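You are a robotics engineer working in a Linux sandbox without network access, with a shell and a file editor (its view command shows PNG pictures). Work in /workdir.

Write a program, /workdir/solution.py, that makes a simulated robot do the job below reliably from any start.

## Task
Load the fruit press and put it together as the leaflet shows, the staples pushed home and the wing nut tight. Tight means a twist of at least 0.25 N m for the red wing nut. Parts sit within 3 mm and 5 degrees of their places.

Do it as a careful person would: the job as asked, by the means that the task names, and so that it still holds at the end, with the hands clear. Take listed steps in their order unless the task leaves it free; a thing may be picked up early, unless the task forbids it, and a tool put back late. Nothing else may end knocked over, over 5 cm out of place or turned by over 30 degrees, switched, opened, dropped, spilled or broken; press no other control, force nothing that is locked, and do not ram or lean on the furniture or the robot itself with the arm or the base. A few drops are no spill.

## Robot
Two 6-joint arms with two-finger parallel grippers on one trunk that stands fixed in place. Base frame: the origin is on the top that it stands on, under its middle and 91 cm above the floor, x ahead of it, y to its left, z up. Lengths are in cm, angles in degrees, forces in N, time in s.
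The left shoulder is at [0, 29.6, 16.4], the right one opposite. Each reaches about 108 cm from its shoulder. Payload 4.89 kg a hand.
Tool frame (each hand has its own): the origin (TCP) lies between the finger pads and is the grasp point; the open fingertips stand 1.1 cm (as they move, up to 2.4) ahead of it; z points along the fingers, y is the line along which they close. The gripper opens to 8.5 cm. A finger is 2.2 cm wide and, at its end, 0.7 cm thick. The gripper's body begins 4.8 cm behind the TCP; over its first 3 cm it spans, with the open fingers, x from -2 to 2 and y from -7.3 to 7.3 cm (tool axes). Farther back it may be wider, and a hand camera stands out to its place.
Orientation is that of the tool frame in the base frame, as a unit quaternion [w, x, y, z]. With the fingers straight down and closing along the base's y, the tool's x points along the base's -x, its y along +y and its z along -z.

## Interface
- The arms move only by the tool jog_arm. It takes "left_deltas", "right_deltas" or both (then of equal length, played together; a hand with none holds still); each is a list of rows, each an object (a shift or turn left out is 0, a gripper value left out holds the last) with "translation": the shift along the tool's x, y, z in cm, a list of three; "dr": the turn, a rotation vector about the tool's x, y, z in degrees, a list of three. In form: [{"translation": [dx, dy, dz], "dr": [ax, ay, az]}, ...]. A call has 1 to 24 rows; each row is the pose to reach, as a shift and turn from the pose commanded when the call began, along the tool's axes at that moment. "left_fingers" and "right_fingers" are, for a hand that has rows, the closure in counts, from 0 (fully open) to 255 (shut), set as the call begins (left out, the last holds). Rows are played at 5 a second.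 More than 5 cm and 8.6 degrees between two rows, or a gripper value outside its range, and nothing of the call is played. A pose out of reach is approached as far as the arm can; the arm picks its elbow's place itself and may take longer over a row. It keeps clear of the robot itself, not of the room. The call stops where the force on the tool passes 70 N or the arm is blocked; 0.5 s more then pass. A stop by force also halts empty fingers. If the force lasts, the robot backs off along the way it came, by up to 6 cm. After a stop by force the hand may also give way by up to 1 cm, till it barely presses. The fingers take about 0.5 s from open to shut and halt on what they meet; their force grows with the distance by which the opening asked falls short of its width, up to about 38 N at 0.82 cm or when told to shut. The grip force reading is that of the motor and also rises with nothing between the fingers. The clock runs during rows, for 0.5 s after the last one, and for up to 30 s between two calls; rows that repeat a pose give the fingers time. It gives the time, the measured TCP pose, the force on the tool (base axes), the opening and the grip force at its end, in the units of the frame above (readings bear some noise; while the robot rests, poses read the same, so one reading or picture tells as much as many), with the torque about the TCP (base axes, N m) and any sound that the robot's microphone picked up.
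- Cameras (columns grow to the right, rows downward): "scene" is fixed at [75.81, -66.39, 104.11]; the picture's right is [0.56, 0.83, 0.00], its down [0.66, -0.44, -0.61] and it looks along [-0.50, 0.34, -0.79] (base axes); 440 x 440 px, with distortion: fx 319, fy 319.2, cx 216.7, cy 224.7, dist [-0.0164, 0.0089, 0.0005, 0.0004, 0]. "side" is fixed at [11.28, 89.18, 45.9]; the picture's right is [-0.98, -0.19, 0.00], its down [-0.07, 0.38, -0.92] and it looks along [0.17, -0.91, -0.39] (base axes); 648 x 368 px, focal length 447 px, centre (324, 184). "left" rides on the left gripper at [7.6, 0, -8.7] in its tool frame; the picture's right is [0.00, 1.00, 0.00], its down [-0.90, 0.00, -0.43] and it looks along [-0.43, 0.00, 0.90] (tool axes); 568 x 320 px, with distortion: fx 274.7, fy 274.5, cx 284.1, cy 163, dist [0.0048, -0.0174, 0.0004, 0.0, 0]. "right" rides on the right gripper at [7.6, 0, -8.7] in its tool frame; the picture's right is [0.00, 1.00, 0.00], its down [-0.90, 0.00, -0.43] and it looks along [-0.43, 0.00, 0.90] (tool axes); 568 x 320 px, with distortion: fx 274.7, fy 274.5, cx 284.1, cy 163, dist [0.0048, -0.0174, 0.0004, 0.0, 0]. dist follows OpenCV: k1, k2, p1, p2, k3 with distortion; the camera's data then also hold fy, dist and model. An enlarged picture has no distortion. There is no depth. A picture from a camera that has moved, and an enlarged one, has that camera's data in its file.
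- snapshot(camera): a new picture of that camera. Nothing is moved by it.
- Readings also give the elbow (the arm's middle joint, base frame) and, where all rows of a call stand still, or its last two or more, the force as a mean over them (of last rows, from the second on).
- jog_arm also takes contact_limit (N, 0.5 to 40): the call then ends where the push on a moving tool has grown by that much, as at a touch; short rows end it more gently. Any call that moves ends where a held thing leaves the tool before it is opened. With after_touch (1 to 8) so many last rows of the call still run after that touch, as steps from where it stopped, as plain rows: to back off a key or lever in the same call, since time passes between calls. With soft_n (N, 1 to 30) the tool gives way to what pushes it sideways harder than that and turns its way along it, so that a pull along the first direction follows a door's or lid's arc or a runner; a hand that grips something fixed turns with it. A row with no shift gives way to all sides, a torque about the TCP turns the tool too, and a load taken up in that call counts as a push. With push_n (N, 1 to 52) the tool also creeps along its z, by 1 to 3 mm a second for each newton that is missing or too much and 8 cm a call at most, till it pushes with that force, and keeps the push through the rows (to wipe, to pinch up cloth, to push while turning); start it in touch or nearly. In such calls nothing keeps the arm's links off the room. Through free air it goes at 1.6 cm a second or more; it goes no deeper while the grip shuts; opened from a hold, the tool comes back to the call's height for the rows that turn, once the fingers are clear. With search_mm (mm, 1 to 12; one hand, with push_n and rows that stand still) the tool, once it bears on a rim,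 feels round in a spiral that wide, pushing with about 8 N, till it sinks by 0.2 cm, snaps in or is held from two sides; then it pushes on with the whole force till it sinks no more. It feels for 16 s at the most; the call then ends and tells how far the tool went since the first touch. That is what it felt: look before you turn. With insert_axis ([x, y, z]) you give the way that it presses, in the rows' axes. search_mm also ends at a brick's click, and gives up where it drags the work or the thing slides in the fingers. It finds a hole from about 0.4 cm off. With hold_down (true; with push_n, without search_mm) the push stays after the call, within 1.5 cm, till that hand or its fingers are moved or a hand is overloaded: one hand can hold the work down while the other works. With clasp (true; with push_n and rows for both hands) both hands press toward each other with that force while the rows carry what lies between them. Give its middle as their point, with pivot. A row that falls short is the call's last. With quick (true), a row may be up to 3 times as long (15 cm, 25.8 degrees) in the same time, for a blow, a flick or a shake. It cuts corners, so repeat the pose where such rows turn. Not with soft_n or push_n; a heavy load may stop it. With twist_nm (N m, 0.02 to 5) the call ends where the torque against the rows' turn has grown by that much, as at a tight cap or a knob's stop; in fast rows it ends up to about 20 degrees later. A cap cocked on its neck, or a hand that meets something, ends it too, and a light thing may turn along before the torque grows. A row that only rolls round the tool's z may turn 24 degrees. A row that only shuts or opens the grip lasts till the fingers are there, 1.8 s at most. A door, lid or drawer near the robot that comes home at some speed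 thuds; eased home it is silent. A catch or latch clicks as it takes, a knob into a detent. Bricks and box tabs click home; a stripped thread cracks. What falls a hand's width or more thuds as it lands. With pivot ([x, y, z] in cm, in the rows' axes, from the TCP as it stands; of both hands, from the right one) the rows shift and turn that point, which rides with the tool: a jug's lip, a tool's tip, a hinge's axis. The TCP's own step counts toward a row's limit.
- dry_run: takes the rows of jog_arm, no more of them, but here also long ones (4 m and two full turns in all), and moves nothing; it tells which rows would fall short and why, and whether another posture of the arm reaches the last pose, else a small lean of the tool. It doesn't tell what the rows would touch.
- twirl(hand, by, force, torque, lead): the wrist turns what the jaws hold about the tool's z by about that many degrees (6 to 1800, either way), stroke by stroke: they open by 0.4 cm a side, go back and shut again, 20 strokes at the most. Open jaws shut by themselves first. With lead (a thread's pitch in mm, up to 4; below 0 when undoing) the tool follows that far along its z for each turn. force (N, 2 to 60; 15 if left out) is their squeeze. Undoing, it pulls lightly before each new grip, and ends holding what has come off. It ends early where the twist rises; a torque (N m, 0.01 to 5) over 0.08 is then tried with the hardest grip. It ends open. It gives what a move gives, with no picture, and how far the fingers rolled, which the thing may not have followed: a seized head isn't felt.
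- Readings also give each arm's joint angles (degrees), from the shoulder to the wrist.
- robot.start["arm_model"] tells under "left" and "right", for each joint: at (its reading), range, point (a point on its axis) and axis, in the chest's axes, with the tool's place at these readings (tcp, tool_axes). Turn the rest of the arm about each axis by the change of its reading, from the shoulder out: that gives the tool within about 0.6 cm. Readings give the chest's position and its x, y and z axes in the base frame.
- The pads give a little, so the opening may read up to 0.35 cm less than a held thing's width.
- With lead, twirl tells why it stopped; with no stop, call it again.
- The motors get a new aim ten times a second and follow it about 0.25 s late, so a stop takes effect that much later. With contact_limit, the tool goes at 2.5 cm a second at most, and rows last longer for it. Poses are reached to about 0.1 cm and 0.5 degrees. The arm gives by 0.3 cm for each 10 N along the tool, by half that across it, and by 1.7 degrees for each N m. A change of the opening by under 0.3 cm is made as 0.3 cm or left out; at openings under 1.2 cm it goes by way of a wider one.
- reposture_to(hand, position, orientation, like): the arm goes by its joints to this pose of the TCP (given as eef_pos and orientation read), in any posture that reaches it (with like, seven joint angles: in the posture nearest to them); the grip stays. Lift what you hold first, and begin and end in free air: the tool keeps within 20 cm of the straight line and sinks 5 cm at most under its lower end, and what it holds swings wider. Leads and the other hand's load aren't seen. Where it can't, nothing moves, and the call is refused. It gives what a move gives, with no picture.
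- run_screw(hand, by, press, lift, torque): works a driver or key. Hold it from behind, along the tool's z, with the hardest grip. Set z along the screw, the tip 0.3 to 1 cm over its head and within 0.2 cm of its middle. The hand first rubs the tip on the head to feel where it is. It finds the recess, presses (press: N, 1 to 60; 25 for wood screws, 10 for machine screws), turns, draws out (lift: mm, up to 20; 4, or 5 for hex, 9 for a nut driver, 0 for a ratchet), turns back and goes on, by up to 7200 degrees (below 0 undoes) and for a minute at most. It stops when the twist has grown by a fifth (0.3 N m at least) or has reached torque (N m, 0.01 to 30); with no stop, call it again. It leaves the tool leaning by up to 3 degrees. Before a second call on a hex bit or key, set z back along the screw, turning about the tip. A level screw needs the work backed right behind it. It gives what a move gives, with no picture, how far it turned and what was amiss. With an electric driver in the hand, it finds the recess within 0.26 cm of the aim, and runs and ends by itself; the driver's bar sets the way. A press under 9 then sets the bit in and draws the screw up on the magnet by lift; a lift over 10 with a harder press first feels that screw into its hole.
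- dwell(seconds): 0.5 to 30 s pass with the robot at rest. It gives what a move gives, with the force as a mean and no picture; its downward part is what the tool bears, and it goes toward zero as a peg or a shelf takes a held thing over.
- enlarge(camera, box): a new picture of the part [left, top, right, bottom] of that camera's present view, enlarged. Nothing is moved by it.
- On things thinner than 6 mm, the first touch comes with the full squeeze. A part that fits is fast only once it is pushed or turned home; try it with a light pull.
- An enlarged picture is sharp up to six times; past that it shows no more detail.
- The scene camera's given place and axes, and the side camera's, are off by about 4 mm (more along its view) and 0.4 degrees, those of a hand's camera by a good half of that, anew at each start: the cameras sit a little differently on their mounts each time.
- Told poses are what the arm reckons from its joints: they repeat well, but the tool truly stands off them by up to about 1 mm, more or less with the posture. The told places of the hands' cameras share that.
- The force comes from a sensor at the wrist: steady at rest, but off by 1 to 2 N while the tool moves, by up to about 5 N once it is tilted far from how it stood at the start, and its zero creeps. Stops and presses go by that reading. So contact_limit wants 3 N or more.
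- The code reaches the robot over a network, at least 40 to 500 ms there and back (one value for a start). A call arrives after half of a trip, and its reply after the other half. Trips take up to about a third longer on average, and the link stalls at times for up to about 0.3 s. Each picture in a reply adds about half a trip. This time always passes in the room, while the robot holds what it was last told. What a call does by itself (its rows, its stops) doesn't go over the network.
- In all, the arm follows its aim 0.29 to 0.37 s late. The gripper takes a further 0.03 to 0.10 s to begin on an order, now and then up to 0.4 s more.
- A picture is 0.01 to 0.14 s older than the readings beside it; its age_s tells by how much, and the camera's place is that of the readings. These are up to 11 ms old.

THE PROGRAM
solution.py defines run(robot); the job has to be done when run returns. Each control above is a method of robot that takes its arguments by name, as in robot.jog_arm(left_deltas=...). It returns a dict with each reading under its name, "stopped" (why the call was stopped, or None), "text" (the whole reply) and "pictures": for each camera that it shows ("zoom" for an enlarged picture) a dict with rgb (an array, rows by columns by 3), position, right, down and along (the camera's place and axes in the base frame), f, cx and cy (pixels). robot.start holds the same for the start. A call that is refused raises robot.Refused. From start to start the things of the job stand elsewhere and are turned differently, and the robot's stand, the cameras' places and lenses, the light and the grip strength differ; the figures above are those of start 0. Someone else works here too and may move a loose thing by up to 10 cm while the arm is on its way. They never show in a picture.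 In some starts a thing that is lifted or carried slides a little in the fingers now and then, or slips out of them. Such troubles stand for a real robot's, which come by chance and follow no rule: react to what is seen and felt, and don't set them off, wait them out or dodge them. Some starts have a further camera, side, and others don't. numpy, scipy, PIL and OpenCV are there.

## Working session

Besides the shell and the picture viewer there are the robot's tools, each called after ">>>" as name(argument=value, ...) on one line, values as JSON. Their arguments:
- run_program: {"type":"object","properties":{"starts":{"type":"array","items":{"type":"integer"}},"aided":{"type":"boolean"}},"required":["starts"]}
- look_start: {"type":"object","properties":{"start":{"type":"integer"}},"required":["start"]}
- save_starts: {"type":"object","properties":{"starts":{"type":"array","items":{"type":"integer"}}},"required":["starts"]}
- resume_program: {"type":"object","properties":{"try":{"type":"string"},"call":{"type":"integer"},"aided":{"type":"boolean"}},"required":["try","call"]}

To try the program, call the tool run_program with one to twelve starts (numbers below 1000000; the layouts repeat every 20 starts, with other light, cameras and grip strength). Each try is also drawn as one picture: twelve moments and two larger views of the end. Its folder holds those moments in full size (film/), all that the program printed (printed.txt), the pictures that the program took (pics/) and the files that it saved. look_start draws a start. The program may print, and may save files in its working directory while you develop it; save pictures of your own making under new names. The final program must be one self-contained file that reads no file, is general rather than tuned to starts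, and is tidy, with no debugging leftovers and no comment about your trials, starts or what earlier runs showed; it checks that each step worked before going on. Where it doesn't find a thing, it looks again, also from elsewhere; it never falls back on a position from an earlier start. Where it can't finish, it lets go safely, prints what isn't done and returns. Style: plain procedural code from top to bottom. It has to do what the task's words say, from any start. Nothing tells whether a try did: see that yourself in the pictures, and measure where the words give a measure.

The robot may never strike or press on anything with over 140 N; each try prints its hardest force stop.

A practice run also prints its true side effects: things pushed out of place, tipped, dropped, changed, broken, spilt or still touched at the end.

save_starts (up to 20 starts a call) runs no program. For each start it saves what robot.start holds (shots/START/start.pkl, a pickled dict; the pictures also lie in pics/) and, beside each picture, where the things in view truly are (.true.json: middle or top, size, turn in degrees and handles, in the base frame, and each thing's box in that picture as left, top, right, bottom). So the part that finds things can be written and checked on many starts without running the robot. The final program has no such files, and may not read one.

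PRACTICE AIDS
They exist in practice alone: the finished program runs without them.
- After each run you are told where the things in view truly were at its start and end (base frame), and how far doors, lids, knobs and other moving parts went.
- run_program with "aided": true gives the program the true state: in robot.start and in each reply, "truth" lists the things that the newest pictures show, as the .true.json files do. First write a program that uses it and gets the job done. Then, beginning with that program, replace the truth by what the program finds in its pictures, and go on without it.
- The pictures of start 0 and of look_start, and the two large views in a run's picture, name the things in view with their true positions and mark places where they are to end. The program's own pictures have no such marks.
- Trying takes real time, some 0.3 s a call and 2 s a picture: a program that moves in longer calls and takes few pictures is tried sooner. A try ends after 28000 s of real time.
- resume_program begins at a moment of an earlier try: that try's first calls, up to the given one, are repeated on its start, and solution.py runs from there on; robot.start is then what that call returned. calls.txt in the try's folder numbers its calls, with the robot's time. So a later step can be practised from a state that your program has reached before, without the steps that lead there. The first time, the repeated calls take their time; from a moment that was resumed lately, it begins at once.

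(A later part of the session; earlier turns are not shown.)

```bash
cd /workdir; cat src/10_geometry.py src/20_shapes.py src/30_robot.py
```

```text
"""Loads the fruit press and puts it together in the order of its leaflet.

Lengths are in cm, angles in degrees, forces in N; poses are 4 x 4 matrices in the base frame.
The press frame has its origin under the spindle, x along the basket's seam and the spout at -y.
"""
import cv2
import numpy as np
from numpy.linalg import inv, norm
from scipy.spatial.transform import Rotation


# ---------------------------------------------------------------- poses

def frame(axes=np.eye(3), origin=(0, 0, 0)):
    pose = np.eye(4)
    pose[:3, :3], pose[:3, 3] = axes, origin
    return pose


def shift(x=0.0, y=0.0, z=0.0):
    return frame(origin=(x, y, z))


def turn(x=0.0, y=0.0, z=0.0):
    """The pose that is turned by this rotation vector."""
    return frame(cv2.Rodrigues(np.radians([x, y, z]).astype(float))[0])


def rotation_vector(pose):
    return Rotation.from_matrix(pose[:3, :3]).as_rotvec(degrees=True)


def moved(pose, points):
    return np.asarray(points, float) @ pose[:3, :3].T + pose[:3, 3]


def unit(vectors):
    return vectors / (norm(vectors, axis=-1, keepdims=True) + 1e-9)


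def yaw_of(pose):
    return np.degrees(np.arctan2(pose[1, 0] - pose[0, 1], pose[0, 0] + pose[1, 1]))


def tilt_of(pose):
    return np.degrees(np.arccos(np.clip(pose[2, 2], -1, 1)))


def wrapped(angle, period=360.0):
    return (angle + period / 2) % period - period / 2


def turned_about(pose, point, vector):
    """The pose after a turn by a rotation vector (base axes) about a point."""
    return shift(*point) @ turn(*vector) @ shift(*-np.asarray(point)) @ pose


# ---------------------------------------------------------------- shapes
# A shape holds convex solids (rows of face planes) and samples of its edges (rows of point,
# direction, the normals of both faces, 1 where the edge shows only as an outline, and its rounding).

def arc(radius, first=0.0, last=360.0, count=24, centre=(0, 0)):
    angles = np.radians(np.linspace(first, last, count, endpoint=last - first != 360))
    return np.c_[np.cos(angles), np.sin(angles)] * radius + centre


def rectangle(x0, x1, y0, y1):
    return np.array([[x0, y0], [x1, y0], [x1, y1], [x0, y1]], float)


def segment(radius, flat, count=13):
    angle = np.degrees(np.arcsin(flat / radius))
    return arc(radius, angle, 180 - angle, count)


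def side_normals(outline):
    along = unit(np.roll(outline, -1, axis=0) - outline)
    return np.c_[along[:, 1], -along[:, 0], np.zeros(len(outline))]


def solid(outline, low, high):
    normals = side_normals(outline)
    sides = np.c_[normals, -(normals[:, :2] * outline).sum(1)]
    return np.vstack([sides, [0, 0, 1, -high], [0, 0, -1, low]])


def edge(start, end, first, second, outline_only=0, spacing=0.4):
    start, end = np.array(start, float), np.array(end, float)
    count = max(1, int(round(norm(end - start) / spacing)))
    points = start + (end - start) * ((np.arange(count) + 0.5) / count)[:, None]
    return np.c_[points, np.tile(np.r_[unit(end - start), first, second, outline_only, 0], (count, 1))]


def rim(outline, height, facing=1, closed=True, spacing=0.4):
    """The edges of an outline at one height, between a level face and the sides."""
    pairs = zip(outline, np.roll(outline, -1, axis=0), side_normals(outline))
    rows = [edge([*a, height], [*b, height], (0, 0, facing), n, 0, spacing) for a, b, n in pairs]
    return np.vstack(rows if closed else rows[:-1])


def uprights(outline, low, high, spacing=0.4):
    normals = side_normals(outline)
    corners = zip(outline, np.roll(normals, 1, axis=0), normals)
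    return np.vstack([edge([*p, low], [*p, high], a, b, a @ b > 0.8, spacing) for p, a, b in corners])


def prism(outline, low, high, spacing=0.4):
    edges = [rim(outline, high, 1, True, spacing), rim(outline, low, -1, True, spacing), uprights(outline, low, high, spacing)]
    return {'solids': [solid(outline, low, high)], 'edges': np.vstack(edges)}


def rounded(shape, radius):
    shape['edges'][:, 13] = radius
    shape['edges'][:, 12] = np.maximum(shape['edges'][:, 12], radius > 0.15)
    return shape


def marks(*edges):
    return {'solids': [], 'edges': np.vstack(edges)}


def bulk(*solids):
    return {'solids': list(solids), 'edges': np.zeros((0, 14))}


def hole(radius, height, centre=(0, 0), count=16):
    edges = rim(arc(radius, count=count, centre=centre), height, spacing=0.3)
    edges[:, 9:12] = (0, 0, 1)
    return marks(edges)


def placed(pose, shape):
    edges = shape['edges'].copy()
    edges[:, :3] = moved(pose, edges[:, :3])
    for column in (3, 6, 9):
        edges[:, column:column + 3] = edges[:, column:column + 3] @ pose[:3, :3].T
    return {'solids': [planes @ inv(pose) for planes in shape['solids']], 'edges': edges}


def depth_outside(planes, points):
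    """How far the points are outside a convex solid at least; negative inside it."""
    return (points @ planes[:, :3].T + planes[:, 3]).max(-1)


def joined(*shapes):
    """One shape from several, without the edges that are buried in it."""
    solids = [planes for shape in shapes for planes in shape['solids']]
    edges = np.vstack([shape['edges'] for shape in shapes])
    for planes in solids:
        edges = edges[depth_outside(planes, edges[:, :3]) > -0.08]
    low, high = edges[:, :3].min(0), edges[:, :3].max(0)
    return {'solids': solids, 'edges': edges, 'middle': (low + high) / 2, 'reach': norm(high - low) / 2}


def slab(length, width, corner):
    """The outline of a rectangle with round corners."""
    x, y = length / 2 - corner, width / 2 - corner
    return np.vstack([arc(corner, 90 * i, 90 * i + 90, 3, centre) for i, centre in enumerate([(x, y), (-x, y), (-x, -y), (x, -y)])])


FLOOR, SPINDLE_TOP, SPINDLE_RADIUS = 4.0, 19.0, 0.8
PAN_RADIUS, PAN_RIM = 10.83, 5.52
WALL_INNER, WALL_OUTER, WALL_TOP = 6.23, 6.91, 8.5
LUG_X, LUG_Y, LUG_TOP = 8.2, 1.1, 7.47
PIN_LENGTH = 2.2
BOARD_TOP = 1.2
ACROSS_X = frame([[0, 0, 1], [1, 0, 0], [0, 1, 0]])


def pan_shape():
    outer, inner = arc(PAN_RADIUS + 0.02, count=48), arc(PAN_RADIUS - 0.5, count=48)
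    ring = [hole(radius, FLOOR + 0.38, count=48) for radius in (7.21, 7.65)]
    wall = [solid(np.vstack([arc(PAN_RADIUS, a, a + 22.5, 2), arc(PAN_RADIUS - 0.4, a, a + 22.5, 2)[::-1]]), FLOOR, PAN_RIM)
            for a in np.arange(0, 360, 22.5)]
    tabs = [marks(rim(rectangle(a, b, -0.13, 0.13), FLOOR + 0.4, spacing=0.15)) for a, b in ((6.0, 7.2), (-7.2, -6.0))]
    spout = [edge((x, -11.2, 3.6), (x, -12.8, 3.6), (0, 0, 1), (0, 0, 1), 0, 0.2) for x in (-0.55, 0.55)]
    spindle = arc(SPINDLE_RADIUS + 0.015, count=16)
    return joined(bulk(solid(arc(PAN_RADIUS, count=16), 0, FLOOR), *wall, solid(rectangle(-0.6, 0.6, -13.3, -10), 1.5, 3.6)),
                  marks(rim(outer, PAN_RIM, spacing=0.7), rim(inner, PAN_RIM, spacing=0.7), *spout), *ring, *tabs,
                  bulk(solid(spindle, FLOOR, SPINDLE_TOP - 0.15)), marks(uprights(spindle, FLOOR + 0.5, SPINDLE_TOP - 0.3, 0.5)),
                  hole(0.63, SPINDLE_TOP), marks(edge((-1, 0, 0), (1, 0, 0), (0, 0, -1), (0, 0, -1))))


def half_shape():
    inner, outer, hoop = segment(WALL_INNER + 0.02, 0.35, 17), segment(WALL_OUTER + 0.02, 0.37, 17), segment(7.08, 0.4, 17)
    wall = np.vstack([outer, inner[::-1]])
    staves = [solid(np.array([hoop[i], hoop[i + 2], inner[i + 2], inner[i]]), 0, WALL_TOP) for i in range(0, 16, 2)]
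    hoops = np.vstack([rim(hoop, height, closed=False, spacing=0.6) for height in (1.48, 3.05, 6.0, 7.55)])
    hoops[:, 6:9] = hoops[:, 9:12]
    gaps = []
    for i in range(2, 16, 2):
        inward = np.r_[-unit(inner[i]), 0]
        gaps += [edge([*inner[i], WALL_TOP], [*outer[i], WALL_TOP], (0, 0, 1), (0, 0, 1), 0, 0.3),
                 edge([*inner[i], 0.3], [*inner[i], WALL_TOP - 0.3], inward, inward, 0, 1.0)]
    lugs = []
    for x in (-LUG_X, LUG_X):
        lugs += [prism(arc(0.75, count=16, centre=(x, LUG_Y)), 5.93, LUG_TOP), hole(0.35, LUG_TOP, (x, LUG_Y), 10)]
    return joined(bulk(*staves), marks(rim(wall, WALL_TOP), rim(wall, 0, -1), uprights(wall, 0, WALL_TOP), hoops, *gaps), *lugs)


def leaflet_shape():
    profile = np.array([[-9.65, 0], [9.65, 0], [9.65, 26.5]])
    return joined(placed(ACROSS_X, prism(profile, -21, 21, 1.0)))


SHAPES = {
    'pan': pan_shape(),
    'bag': joined(rounded(prism(segment(5.74, 1.02), 0, 5.18), 0.14)),
    'half': half_shape(),
    'staple': joined(rounded(prism(rectangle(-0.5, 0.5, -1.8, 1.8), PIN_LENGTH, 4.8, 0.2), 0.28),
                     *[prism(arc(0.3, count=12, centre=(0, y)), 0, PIN_LENGTH, 0.25) for y in (-LUG_Y, LUG_Y)]),
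    'moon': joined(prism(segment(6.02, 0.91), 0, 1.17), rounded(prism(rectangle(-4.02, 4.02, 2.5, 3.84), 1.17, 2.77), 0.1)),
    'block': joined(rounded(prism(rectangle(-1.1, 1.1, -4.3, 4.3), 0, 2.4), 0.14)),
    'plate': joined(prism(arc(4.34, count=32), 0, 0.8), prism(arc(1.73), 0.8, 2.38), hole(0.87, 2.38)),
    'washer': joined(prism(arc(1.83), 0, 0.39), hole(0.89, 0.39)),
    'nut': joined(prism(arc(1.83, count=8), 0, 2.98), hole(0.83, 2.98, count=12),
                  *[rounded(prism(rectangle(x, x + 3.3, -0.7, 0.7), 1.2, 2.98), 0.4) for x in (1.5, -4.8)]),
    'board': joined(prism(slab(27, 29, 1.3), 0, BOARD_TOP, 0.8)),
    'holder': joined(prism(rectangle(-2.1, 2.1, -2.5, 2.5), -0.4, PIN_LENGTH, 0.8)),
    'leaflet': leaflet_shape(),
    'unseen': joined(prism(rectangle(14, 90, -70, 70), 0, 20, 50), prism(rectangle(56, 90, -32, 32), 20, 29, 50)),
}

# ---------------------------------------------------------------- the robot's body

SIDE = {'left': -1, 'right': 1}
OTHER = {'left': 'right', 'right': 'left'}
SHOULDER = {}
JOINT_RANGE = np.array([[-168, -90, 12, -62, 20, -172], [168, 108, 161, 268, 160, 172]])
OPEN = 8.53
DOWN = turn(y=180)
CAMERA = frame(np.array([[0, 1, 0], [-0.9028, 0, -0.43], [-0.43, 0, 0.9028]]).T, (7.6, 0, -8.68))
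GRIPPERS = {}


def joints_for(hand, tool):
    """The joint angles that give this pose with the elbow up, or None."""
    side, pointing = SIDE[hand], tool[:3, 2]
    wrist = tool[:3, 3] - 24.2 * pointing - SHOULDER[hand]
    if np.hypot(*wrist[:2]) < 15:
        return None
    heading = np.arctan2(wrist[1], wrist[0]) - np.arcsin(side * 13.4 / np.hypot(*wrist[:2]))
    ahead, leftward = np.array([np.cos(heading), np.sin(heading), 0]), np.array([-np.sin(heading), np.cos(heading), 0])
    link = unit(np.cross(pointing, leftward))
    out, up = (wrist - 10 * link) @ ahead, wrist[2] - 10 * link[2]
    cosine = (out ** 2 + up ** 2 - 42.5 ** 2 - 39.2 ** 2) / (2 * 42.5 * 39.2)
    if abs(cosine) > 1:
        return None
    elbow = np.arccos(cosine)
    lift = np.arctan2(out, up) - np.arctan2(39.2 * np.sin(elbow), 42.5 + 39.2 * cosine)
    return np.degrees([side * heading, lift, elbow, lift + elbow + np.pi / 2 - np.arctan2(link @ ahead, link[2]),
                       np.pi / 2 - side * np.arcsin(pointing @ leftward),
                       -side * np.arctan2(-link @ tool[:3, 1], -link @ tool[:3, 0])])


def allowed(joints, spare=0):
    return joints is not None and (joints > JOINT_RANGE[0] + spare).all() and (joints < JOINT_RANGE[1] - spare).all()


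def link_poses(hand, joints):
    side = SIDE[hand]
    column = shift(*SHOULDER[hand]) @ turn(z=side * joints[0])
    upper = column @ turn(y=joints[1])
    fore = upper @ shift(z=42.5) @ turn(y=joints[2])
    wrist = fore @ shift(z=39.2) @ turn(y=-joints[3])
    tool = wrist @ shift(10, 13.4 * side) @ turn(x=side * (90 - joints[4])) @ shift(z=-24.2) @ turn(z=-side * joints[5]) @ DOWN
    return column, upper, fore, wrist, tool


def arm_balls(hand, joints):
    """Balls (x, y, z, radius) that fill the arm: its base and upper arm, its forearm, and its wrist."""
    side = SIDE[hand]
    column, upper, fore, wrist, tool = link_poses(hand, joints)

    def balls(pose, radius, points):
        return np.c_[moved(pose, points), np.full(len(points), radius)]

    inner = [balls(column, 7.6, [(0, 0, -16)]), balls(column, 6.2, [(0, 0, -10), (0, 0, -6), (0, 0, -2), (0, 0, 2)]),
             balls(upper, 6.3, [(0, side * y, z) for y in (7, 11, 15) for z in (0, 42.5)]),
             balls(upper, 5.4, [(0, side * 13.8, z) for z in np.arange(4, 41, 4)])]
    middle = [balls(fore, 6.0, [(0, side, 0)]), balls(fore, 4.2, [(0, side * 0.7, z) for z in np.arange(4, 40, 3.5)])]
    outer = [balls(wrist, 4.3, [(0, -side, 0), (0, side * 6, 0), (-1, side * 13.4, 0), (4, side * 13.4, 0)]),
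             balls(tool, 4.3, [(0, 0, z) for z in (-26, -22, -18, -15)])]
    return np.vstack(inner), np.vstack(middle), np.vstack(outer)


def fingertip(gap):
    """How far the fingertips stand ahead of the TCP at this opening."""
    return np.sqrt(5.71 ** 2 - (gap / 2 - 0.5) ** 2) - 3.26


def gripper_shape(gap):
    key = round(float(min(gap, OPEN)), 1)
    if key not in GRIPPERS:
        pad, tip, angle = key / 2, fingertip(key), 0.8 * (1 - key / OPEN)
        knuckle_y, knuckle_z = 3.2 + 3.3 * np.cos(angle) + 0.37 * np.sin(angle), 3.3 * np.sin(angle) - 0.37 * np.cos(angle) - 8.4
        finger = [(pad, tip), (pad + 0.7, tip), (pad + 1.25, tip - 1.1), (pad + 1.4, tip - 3.8), (pad, tip - 3.8)]
        links = [(pad, tip - 3.9), (pad + 1.5, tip - 3.8), (pad + 3.1, tip - 4.3), (knuckle_y + 0.7, knuckle_z + 0.3),
                 (knuckle_y + 0.5, knuckle_z - 0.8), (3.2, -9.0)]
        knee = [(pad + 0.1, tip - 4.6), (pad + 1.3, tip - 5.3), (1.9, -8.0), (0.6, -7.4)]
        pieces = [prism(rectangle(-2, 2, -2.4, 2.4), -9.8, -4.8, 0.8), prism(arc(4.0, count=12), -14.2, -9.4, 1.0),
                  prism(rectangle(-5.7, -2, -1.8, 1.8), -11.6, -7.6, 0.8)]
        for outline, width in ((finger, 1.1), (links, 1.45), (knee, 1.95)):
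            for mirror in (1, -1):
                hull = cv2.convexHull(np.float32(outline) * np.float32([mirror, 1]))[:, 0].astype(float)
                pieces.append(placed(ACROSS_X, prism(hull, -width, width, 0.5)))
        GRIPPERS[key] = joined(*pieces, prism(rectangle(6.5, 10.3, -2.3, 2.3), -12.4, -7.9, 0.8))
    return GRIPPERS[key]


def distance_to(shape, pose, points, radii=0.0, limit=3.0):
    """The least distance from a shape to balls or points, counted up to a limit."""
    local, radii = moved(inv(pose), points), np.broadcast_to(radii, len(points))
    near = norm(local - shape['middle'], axis=1) < shape['reach'] + limit + radii
    if not near.any():
        return limit
    return min(limit, *[(depth_outside(planes, local[near]) - radii[near]).min() for planes in shape['solids']])


def distance_between(shape, pose, things, limit=3.0):
    """The least distance from a shape to other things, given as pairs of shape and pose."""
    points, middle, least = moved(pose, shape['edges'][:, :3]), moved(pose, shape['middle']), limit
    for other, place in things:
        if norm(moved(place, other['middle']) - middle) < shape['reach'] + other['reach'] + least:
            least = distance_to(other, place, points, limit=least)
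            least = distance_to(shape, pose, moved(place, other['edges'][:, :3]), limit=least)
    return least


def ball_distance(first, second):
    return (norm(first[:, None, :3] - second[:, :3], axis=2) - first[:, None, 3] - second[:, 3]).min()


def body_room(hand, joints, gap, other_joints, other_gap=OPEN):
    """How far this arm keeps from itself and from the other arm; negative where its joints don't allow it."""
    if not allowed(joints):
        return -9.0
    inner, middle, outer = arm_balls(hand, joints)
    others, other_hand = np.vstack(arm_balls(OTHER[hand], other_joints)), (gripper_shape(other_gap), link_poses(OTHER[hand], other_joints)[4])
    moving, around, tool = np.vstack([middle, outer, inner[-10:]]), np.vstack([inner, middle, others]), link_poses(hand, joints)[4]
    return min(ball_distance(outer, inner), ball_distance(moving, others) - 1, distance_to(*other_hand, moving[:, :3], moving[:, 3] + 1),
               distance_to(gripper_shape(gap), tool, around[:, :3], around[:, 3]), distance_between(gripper_shape(gap), tool, [other_hand]))
```

```bash
cd /workdir; cat src/40_vision.py src/45_finding.py
```

```text
# ---------------------------------------------------------------- pictures and edge fitting

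MOUNT = {'left': np.eye(4), 'right': np.eye(4)}


def view_of(picture, hand, blockers=()):
    """A picture without distortion, with its camera; blockers are solids that may hide things in it."""
    rgb, f = picture['rgb'], float(picture['f'])
    centre = np.array([picture['cx'], picture['cy']]) - 0.5
    if 'dist' in picture:
        given = np.array([[f, 0, centre[0]], [0, picture.get('fy', f), centre[1]], [0, 0, 1]])
        wanted = np.array([[f, 0, centre[0]], [0, f, centre[1]], [0, 0, 1]])
        maps = cv2.initUndistortRectifyMap(given, np.array(picture['dist'], float), None, wanted, rgb.shape[1::-1], cv2.CV_32FC1)
        rgb = cv2.remap(rgb, *maps, cv2.INTER_CUBIC, borderMode=cv2.BORDER_REPLICATE)
    left, _, right = np.linalg.svd(np.c_[picture['right'], picture['down'], picture['along']])
    red, green, blue = np.moveaxis(np.log(rgb.astype(np.float32) + 20), 2, 0)
    return {'hand': hand, 'told': frame(left @ right, picture['position']), 'f': f, 'centre': centre, 'rgb': rgb,
            'tones': np.dstack([(red + green + blue) / 3, 1.5 * (red - green), 1.2 * (green - blue)]),
            'slopes': {}, 'blockers': list(blockers)}


def camera_of(view):
    return view['told'] @ MOUNT[view['hand']]


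def projected(view, points):
    local = moved(inv(camera_of(view)), points)
    depth = np.maximum(local[..., 2], 0.5)
    return local[..., :2] * (view['f'] / depth)[..., None] + view['centre'], depth


def in_picture(view, pixels, border=3):
    return ((pixels > border) & (pixels < np.array(view['rgb'].shape[1::-1]) - 1 - border)).all(-1)


def sampled(image, pixels):
    return cv2.remap(image, pixels.astype(np.float32), None, cv2.INTER_LINEAR, borderMode=cv2.BORDER_REPLICATE)


def slopes_of(view, blur):
    """The tones' slopes along columns and rows, scaled so that a sharp step reads its own height."""
    level = int(np.clip(round(2 * np.log2(max(blur, 1.0))), 0, 6))
    if level not in view['slopes']:
        sigma = 2 ** (level / 2)
        soft = cv2.GaussianBlur(view['tones'], (0, 0), sigma)
        scale = 2.5 * np.hypot(sigma, 1.0) / 8
        view['slopes'][level] = [cv2.Sobel(soft, -1, 1 - i, i, scale=scale) for i in (0, 1)]
    return view['slopes'][level]


def hidden(points, eye, solids):
    """Which points have one of the solids between them and the eye."""
    towards = eye - points
    starts = points + 0.2 * unit(towards)
    found = np.zeros(len(points), bool)
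    for planes in solids:
        offset = starts @ planes[:, :3].T + planes[:, 3] + 0.04
        speed = towards @ planes[:, :3].T
        crossing = -offset / np.where(np.abs(speed) < 1e-9, 1e-9, speed)
        enter = np.where(speed < 0, crossing, 0).max(1)
        leave = np.where(speed >= 0, crossing, 1).min(1)
        found |= np.maximum(enter, 0) < np.minimum(leave, 1)
    return found


def facing_edges(shape, eye):
    """The edges of a shape that show from an eye, given in the shape's frame."""
    edges = shape['edges']
    towards = unit(eye - edges[:, :3])
    first, second = (edges[:, 6:9] * towards).sum(1), (edges[:, 9:12] * towards).sum(1)
    shown = np.where(edges[:, 12] > 0, first * second < 0, np.maximum(first, second) > 0.05)
    shown &= np.abs((edges[:, 3:6] * towards).sum(1)) < 0.97
    if len(shape['solids']) > 1:
        shown[shown] = ~hidden(edges[shown, :3], eye, shape['solids'])
    corner, beside = edges[:, 6:9] + edges[:, 9:12], unit(np.cross(edges[:, 3:6], towards))
    outward = np.where((first * second < 0)[:, None], beside * np.sign((beside * corner).sum(1))[:, None], unit(corner))
    inset = corner / (1 + (edges[:, 6:9] * edges[:, 9:12]).sum(1, keepdims=True))
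    return np.c_[edges[:, :3] + edges[:, 13:] * (outward - inset), edges[:, 3:]][shown]


def visible_edges(shape, pose, view, blockers):
    eye = camera_of(view)[:3, 3]
    edges = facing_edges(shape, moved(inv(pose), eye))
    points = moved(pose, edges[:, :3])
    inside = in_picture(view, projected(view, points)[0])
    edges, points = edges[inside], points[inside]
    ray = moved(pose, shape['middle']) + np.linspace(0, 1, 40)[:, None] * (eye - moved(pose, shape['middle']))
    near = [planes for planes in list(blockers) + view['blockers'] if depth_outside(planes, ray).min() < shape['reach']]
    return edges[~hidden(points, eye, near)]


def edge_matches(view, pose, edges, span):
    """Looks across each edge sample for the picture's edge, up to span cm to either side.

    Gives the offsets (cm), their strengths (0 to 1), the points, and the direction in which each point has to move.
    """
    points = moved(pose, edges[:, :3])
    pixels, depth = projected(view, points)
    along = unit(projected(view, points + 0.05 * edges[:, 3:6] @ pose[:3, :3].T)[0] - pixels)
    across = np.c_[-along[:, 1], along[:, 0]]
    scale = view['f'] / depth
    reach = np.maximum(span * scale, 2.0)
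    steps = np.linspace(-1, 1, 21)
    probes = pixels[:, None] + (reach[:, None] * steps)[..., None] * across[:, None]
    by_column, by_row = (sampled(slope, probes) for slope in slopes_of(view, 0.16 * np.median(reach)))
    rise = norm(by_column * across[:, None, :1] + by_row * across[:, None, 1:], axis=2)
    drift = norm(by_column * along[:, None, :1] + by_row * along[:, None, 1:], axis=2)
    clean = np.maximum(rise - 1.2 * drift, 0)[:, 1:-1]
    strength = clean ** 2 / (clean ** 2 + 0.09 ** 2) * ((rise[:, 1:-1] >= rise[:, :-2]) & (rise[:, 1:-1] > rise[:, 2:]))
    best = (strength * (clean + 0.1) ** 0.3 * np.exp(-1.5 * steps[1:-1] ** 2)).argmax(1)
    rows = np.arange(len(best))
    before, peak, after = (rise[rows, best + i] for i in range(3))
    fine = np.clip(0.5 * (before - after) / np.minimum(before - 2 * peak + after, -1e-6), -0.5, 0.5)
    offset = (steps[best + 1] + 0.1 * fine) * reach / scale
    direction = np.c_[across, -(across * (pixels - view['centre'])).sum(1) / view['f']] @ camera_of(view)[:3, :3].T
    return offset, strength[rows, best], points, direction


LOOSE = np.array([3, 3, 3, 30, 30, 30.0])
LEVEL = np.array([3, 3, 0.001, 0.01, 0.01, 30.0])
SPANS = (1.0, 0.7, 0.5, 0.35, 0.25, 0.18, 0.15)


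def fitted(shape, pose, views, blockers=(), slack=LOOSE, spans=SPANS, axes=np.eye(3), calibrate=False):
    """Moves a shape until its edges lie on those in the views; gives the pose and how well they agree (0 to 1).

    slack is how far it may well be off, in shifts and turns along the given axes. With calibrate, the mounts
    of the hands' cameras are fitted along with it.
    """
    hands = sorted({view['hand'] for view in views}) if calibrate else []
    slack = np.concatenate([slack] + [np.full(6, 0.5)] * len(hands))
    total = np.zeros(len(slack))
    for number, span in enumerate(spans):
        if number % 3 == 0:
            shown = [(view, visible_edges(shape, pose, view, blockers)) for view in views]
        middle = moved(pose, shape['middle'])
        offsets, strengths, rows = [np.zeros(0)], [np.zeros(0)], [np.zeros((0, len(slack)))]
        for view, edges in shown:
            if len(edges) < 4:
                continue
            offset, strength, points, direction = edge_matches(view, pose, edges, span)
            row = np.zeros((len(offset), len(slack)))
            row[:, :6] = np.c_[direction @ axes, np.radians(np.cross(points - middle, direction) @ axes)]
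            if calibrate:
                camera, column = camera_of(view), 6 + 6 * hands.index(view['hand'])
                lever = np.cross(points - camera[:3, 3], direction)
                row[:, column:column + 6] = -np.c_[direction @ camera[:3, :3], np.radians(lever @ camera[:3, :3])]
            offsets.append(offset), strengths.append(strength), rows.append(row)
        offset, strength, row = np.concatenate(offsets), np.concatenate(strengths), np.vstack(rows)
        step = np.zeros(len(slack))
        for scale in (span, 0.5 * span, 0.3 * span):
            weight = strength / (1 + ((offset - row @ step) / scale) ** 2) ** 2 / span ** 2
            normal = row.T @ (row * weight[:, None]) + np.diag(slack ** -2.0)
            step = np.linalg.solve(normal, row.T @ (weight * offset) - total / slack ** 2)
        total += step
        pose = shift(*axes @ step[:3]) @ turned_about(pose, middle, axes @ step[3:6])
        for i, hand in enumerate(hands):
            MOUNT[hand] = MOUNT[hand] @ shift(*step[6 + 6 * i:9 + 6 * i]) @ turn(*step[9 + 6 * i:12 + 6 * i])
    agreement = strength * np.exp(-((offset - row @ step) / 0.12) ** 2)
    return pose, agreement.sum() / (len(agreement) + 15)



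# ---------------------------------------------------------------- finding things in wide views

CELL, LAYER, LAYERS, BINS = 0.4, 0.6, 21, 8
CORNER, CELLS, RIM = np.array([0.0, -62.0]), (190, 310), 60

# Hue with its spread, and the range of saturation.
COLOURS = {'green': (132, 30, 0.3, 3), 'pale': (61, 15, 0.33, 0.7), 'wood': (48, 14, 0.55, 1.3), 'brown': (35, 10, 0.6, 1.4),
           'red': (8, 16, 0.9, 4), 'yellow': (72, 14, 0.7, 3), 'any': (0, 9999, -1, 9)}

# How many there are, their colour, the angle after which they repeat, how far they may lean, and how they can lie.
KINDS = {
    'pan': (1, 'green', 360, 0, [turn()]),
    'leaflet': (1, 'any', 360, 0, [turn()]),
    'board': (2, 'any', 180, 0, [turn()]),
    'plate': (1, 'red', 0, 30, [turn(), turn(x=180)]),
    'nut': (1, 'red', 180, 15, [turn(), turn(x=180)]),
    'washer': (1, 'yellow', 0, 15, [turn()]),
    'staple': (2, 'red', 360, 0, [turn(), turn(y=90)]),
    'moon': (2, 'wood', 360, 30, [turn(), turn(x=163)]),
    'bag': (2, 'pale', 360, 30, [turn(), turn(x=90), turn(x=-90)]),
    'half': (2, 'wood', 360, 30, [turn(), turn(x=-90), turn(x=90)]),
    'block': (2, 'brown', 180, 15, [turn(), turn(y=90), turn(x=90)]),
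}


def likeness(tones, colour):
    hue, spread, low, high = COLOURS[colour]
    off = wrapped(np.degrees(np.arctan2(tones[..., 2], tones[..., 1])) - hue) / spread
    saturation = np.hypot(tones[..., 1], tones[..., 2])
    return np.clip(1 + np.minimum(saturation - low, high - saturation) / (0.25 * abs(low)), 0, 1) / (1 + off ** 4)


def cue_maps(view):
    """For each pixel: how near it is to an edge in each level direction and in any, and how like each colour it is."""
    by_column, by_row = slopes_of(view, 1.0)
    xx, yy, xy = (by_column ** 2).sum(2), (by_row ** 2).sum(2), (by_column * by_row).sum(2)
    rise, angle = np.hypot(xx - yy, 2 * xy) ** 0.5, np.arctan2(2 * xy, xx - yy) / 2
    pixels = np.dstack(np.meshgrid(*map(np.arange, rise.shape[::-1])))
    across = np.dstack([np.cos(angle), np.sin(angle)])
    crest = (rise >= sampled(rise, pixels + across)) & (rise >= sampled(rise, pixels - across))
    strength = crest * rise ** 3 / (rise ** 3 + 0.11 ** 3)
    normal = np.dstack([across, -(across * (pixels - view['centre'])).sum(2) / view['f']]) @ camera_of(view)[:3, :3].T
    heading = np.degrees(np.arctan2(normal[..., 1], normal[..., 0]))
    maps = np.dstack([strength * np.clip(1.5 - np.abs(wrapped(heading - 180 * b / BINS, 180)) / 20, 0, 1) for b in range(BINS)])
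    maps = cv2.GaussianBlur(cv2.dilate(maps.astype(np.float32), np.ones((3, 3))), (0, 0), 1.1)
    maps = np.maximum(maps - 0.7 * cv2.blur(maps.mean(2), (15, 15))[..., None], 0)
    tones = cv2.GaussianBlur(view['tones'], (0, 0), 0.8)
    return (np.dstack([maps, maps.max(2)] + [likeness(tones, colour) for colour in COLOURS]) * view['free'][..., None]).astype(np.float32)


def cue_volume(views):
    """By height, cue and place over the table: how well the views agree on that cue there (0 to 255)."""
    total = np.zeros((LAYERS, 4, *CELLS, 4), np.float32)
    for view in views:
        maps = [np.ascontiguousarray(part) for part in np.split(cue_maps(view), 4, axis=2)]
        lens = np.array([[view['f'], 0, view['centre'][0]], [0, view['f'], view['centre'][1]], [0, 0, 1]])
        for layer in range(LAYERS):
            warp = lens @ inv(camera_of(view))[:3] @ [[0, CELL, CORNER[0]], [CELL, 0, CORNER[1]], [0, 0, layer * LAYER], [0, 0, 1]]
            ahead = warp[2, 0] * np.arange(CELLS[1]) + warp[2, 1] * np.arange(CELLS[0])[:, None] + warp[2, 2]
            weight = cv2.merge([(np.clip((75 - ahead) / 25, 0, 1) * (ahead > 5)).astype(np.float32)] * 4)
            for part, sums in zip(maps, total[layer]):
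                sums += weight * cv2.warpPerspective(part, warp, CELLS[::-1], flags=cv2.INTER_LINEAR | cv2.WARP_INVERSE_MAP)
    total *= 255 / (total[:, 3:, :, :, 3:] + 0.5)
    cues = total.astype(np.uint8).transpose(0, 1, 4, 2, 3).reshape(LAYERS, 16, *CELLS)
    return np.pad(cues, [(0, 0), (0, 0), (RIM, RIM), (RIM, RIM)])


def upper_edges(shape, pose, count):
    """Some edges that show from above, and points on the faces just inside them."""
    edges = placed(pose, {'solids': [], 'edges': facing_edges(shape, moved(inv(pose), (0, 0, 200)))})['edges']
    edges = edges[(np.maximum(edges[:, 8], edges[:, 11]) > 0.5) & (edges[:, 2] < LAYER * LAYERS)]
    edges = edges[np.linspace(0, len(edges) - 1, min(len(edges), count)).astype(int)]
    return edges, edges[:, :3] - 0.35 * unit((edges[:, 6:9] + edges[:, 9:12]) * (1, 1, 0))


def postures(kind, rests):
    """The ways in which a kind may lie and lean, before its turn about the vertical."""
    shape, lean = SHAPES[kind], KINDS[kind][3]
    leans = [turn(*xy) for angle in range(15, lean + 1, 15) for xy in arc(angle, count=4 + angle // 5)]
    bases = {'staple': (0, BOARD_TOP, 1.6), 'washer': (0, BOARD_TOP, 2.0), 'pan': (0,), 'board': (0,), 'leaflet': (0,)}
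    for rest in rests:
        for leaning, base in [(turn(), base) for base in bases.get(kind, (0, BOARD_TOP))] + [(leaning, 0) for leaning in leans]:
            pose = leaning @ rest @ shift(*-shape['middle'])
            yield shift(z=base - moved(pose, shape['edges'][:, :3])[:, 2].min()) @ pose, 1 - tilt_of(leaning) / 400


def summed(volume, points, cues):
    """For each place over the table, the mean of the cues at these points around it."""
    total = np.zeros(CELLS, np.uint16)
    cells = np.clip((points / (CELL, CELL, LAYER)).round().astype(int) + (RIM, RIM, 0), 0, (2 * RIM, 2 * RIM, LAYERS - 1))
    for (i, j, layer), cue in zip(cells, np.broadcast_to(cues, len(cells))):
        total += volume[layer, cue, i:i + CELLS[0], j:j + CELLS[1]]
    return total.astype(np.float32) / np.float32(255 * len(cells))


def likely_poses(volume, kind, count, rests):
    """The poses at which a kind agrees best with the volume: a few for each of the best places."""
    shape, colour, poses, maps = SHAPES[kind], BINS + 1 + list(COLOURS).index(KINDS[kind][1]), [], []
    for posture, odds in postures(kind, rests):
        edges, inside = upper_edges(shape, posture, int(30 + 4 * shape['reach']))
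        best, best_yaw = np.zeros(CELLS, np.float32), np.zeros(CELLS, np.float32)
        for yaw in np.arange(0, KINDS[kind][2] or 1, 9 if shape['reach'] < 12 else 3):
            bins = ((np.degrees(np.arctan2(edges[:, 3], -edges[:, 4])) + yaw) * BINS / 180).round().astype(int) % BINS
            score = summed(volume, moved(turn(z=yaw), edges[:, :3]), np.where(np.abs(edges[:, 5]) < 0.6, bins, BINS))
            score *= 0.25 + summed(volume, moved(turn(z=yaw), inside[::3]), colour)
            np.copyto(best_yaw, yaw, where=score > best)
            np.maximum(best, score, out=best)
        poses.append((posture, best_yaw))
        maps.append(best * odds)
    maps, found = np.array(maps), []
    overall = maps.max(0)
    for _ in range(count):
        i, j = np.unravel_index(overall.argmax(), CELLS)
        first = np.maximum((i - 5, j - 5), 0)
        around, group = maps[:, first[0]:i + 6, first[1]:j + 6], []
        for number in np.argsort(-around.max((1, 2)))[:3]:
            cell = first + np.unravel_index(around[number].argmax(), around.shape[1:])
            group.append(shift(*CORNER + cell * CELL) @ turn(z=poses[number][1][tuple(cell)]) @ poses[number][0])
        found.append((overall[i, j], group))
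        overall[max(i - 7, 0):i + 8, max(j - 7, 0):j + 8] = 0
    return found
```

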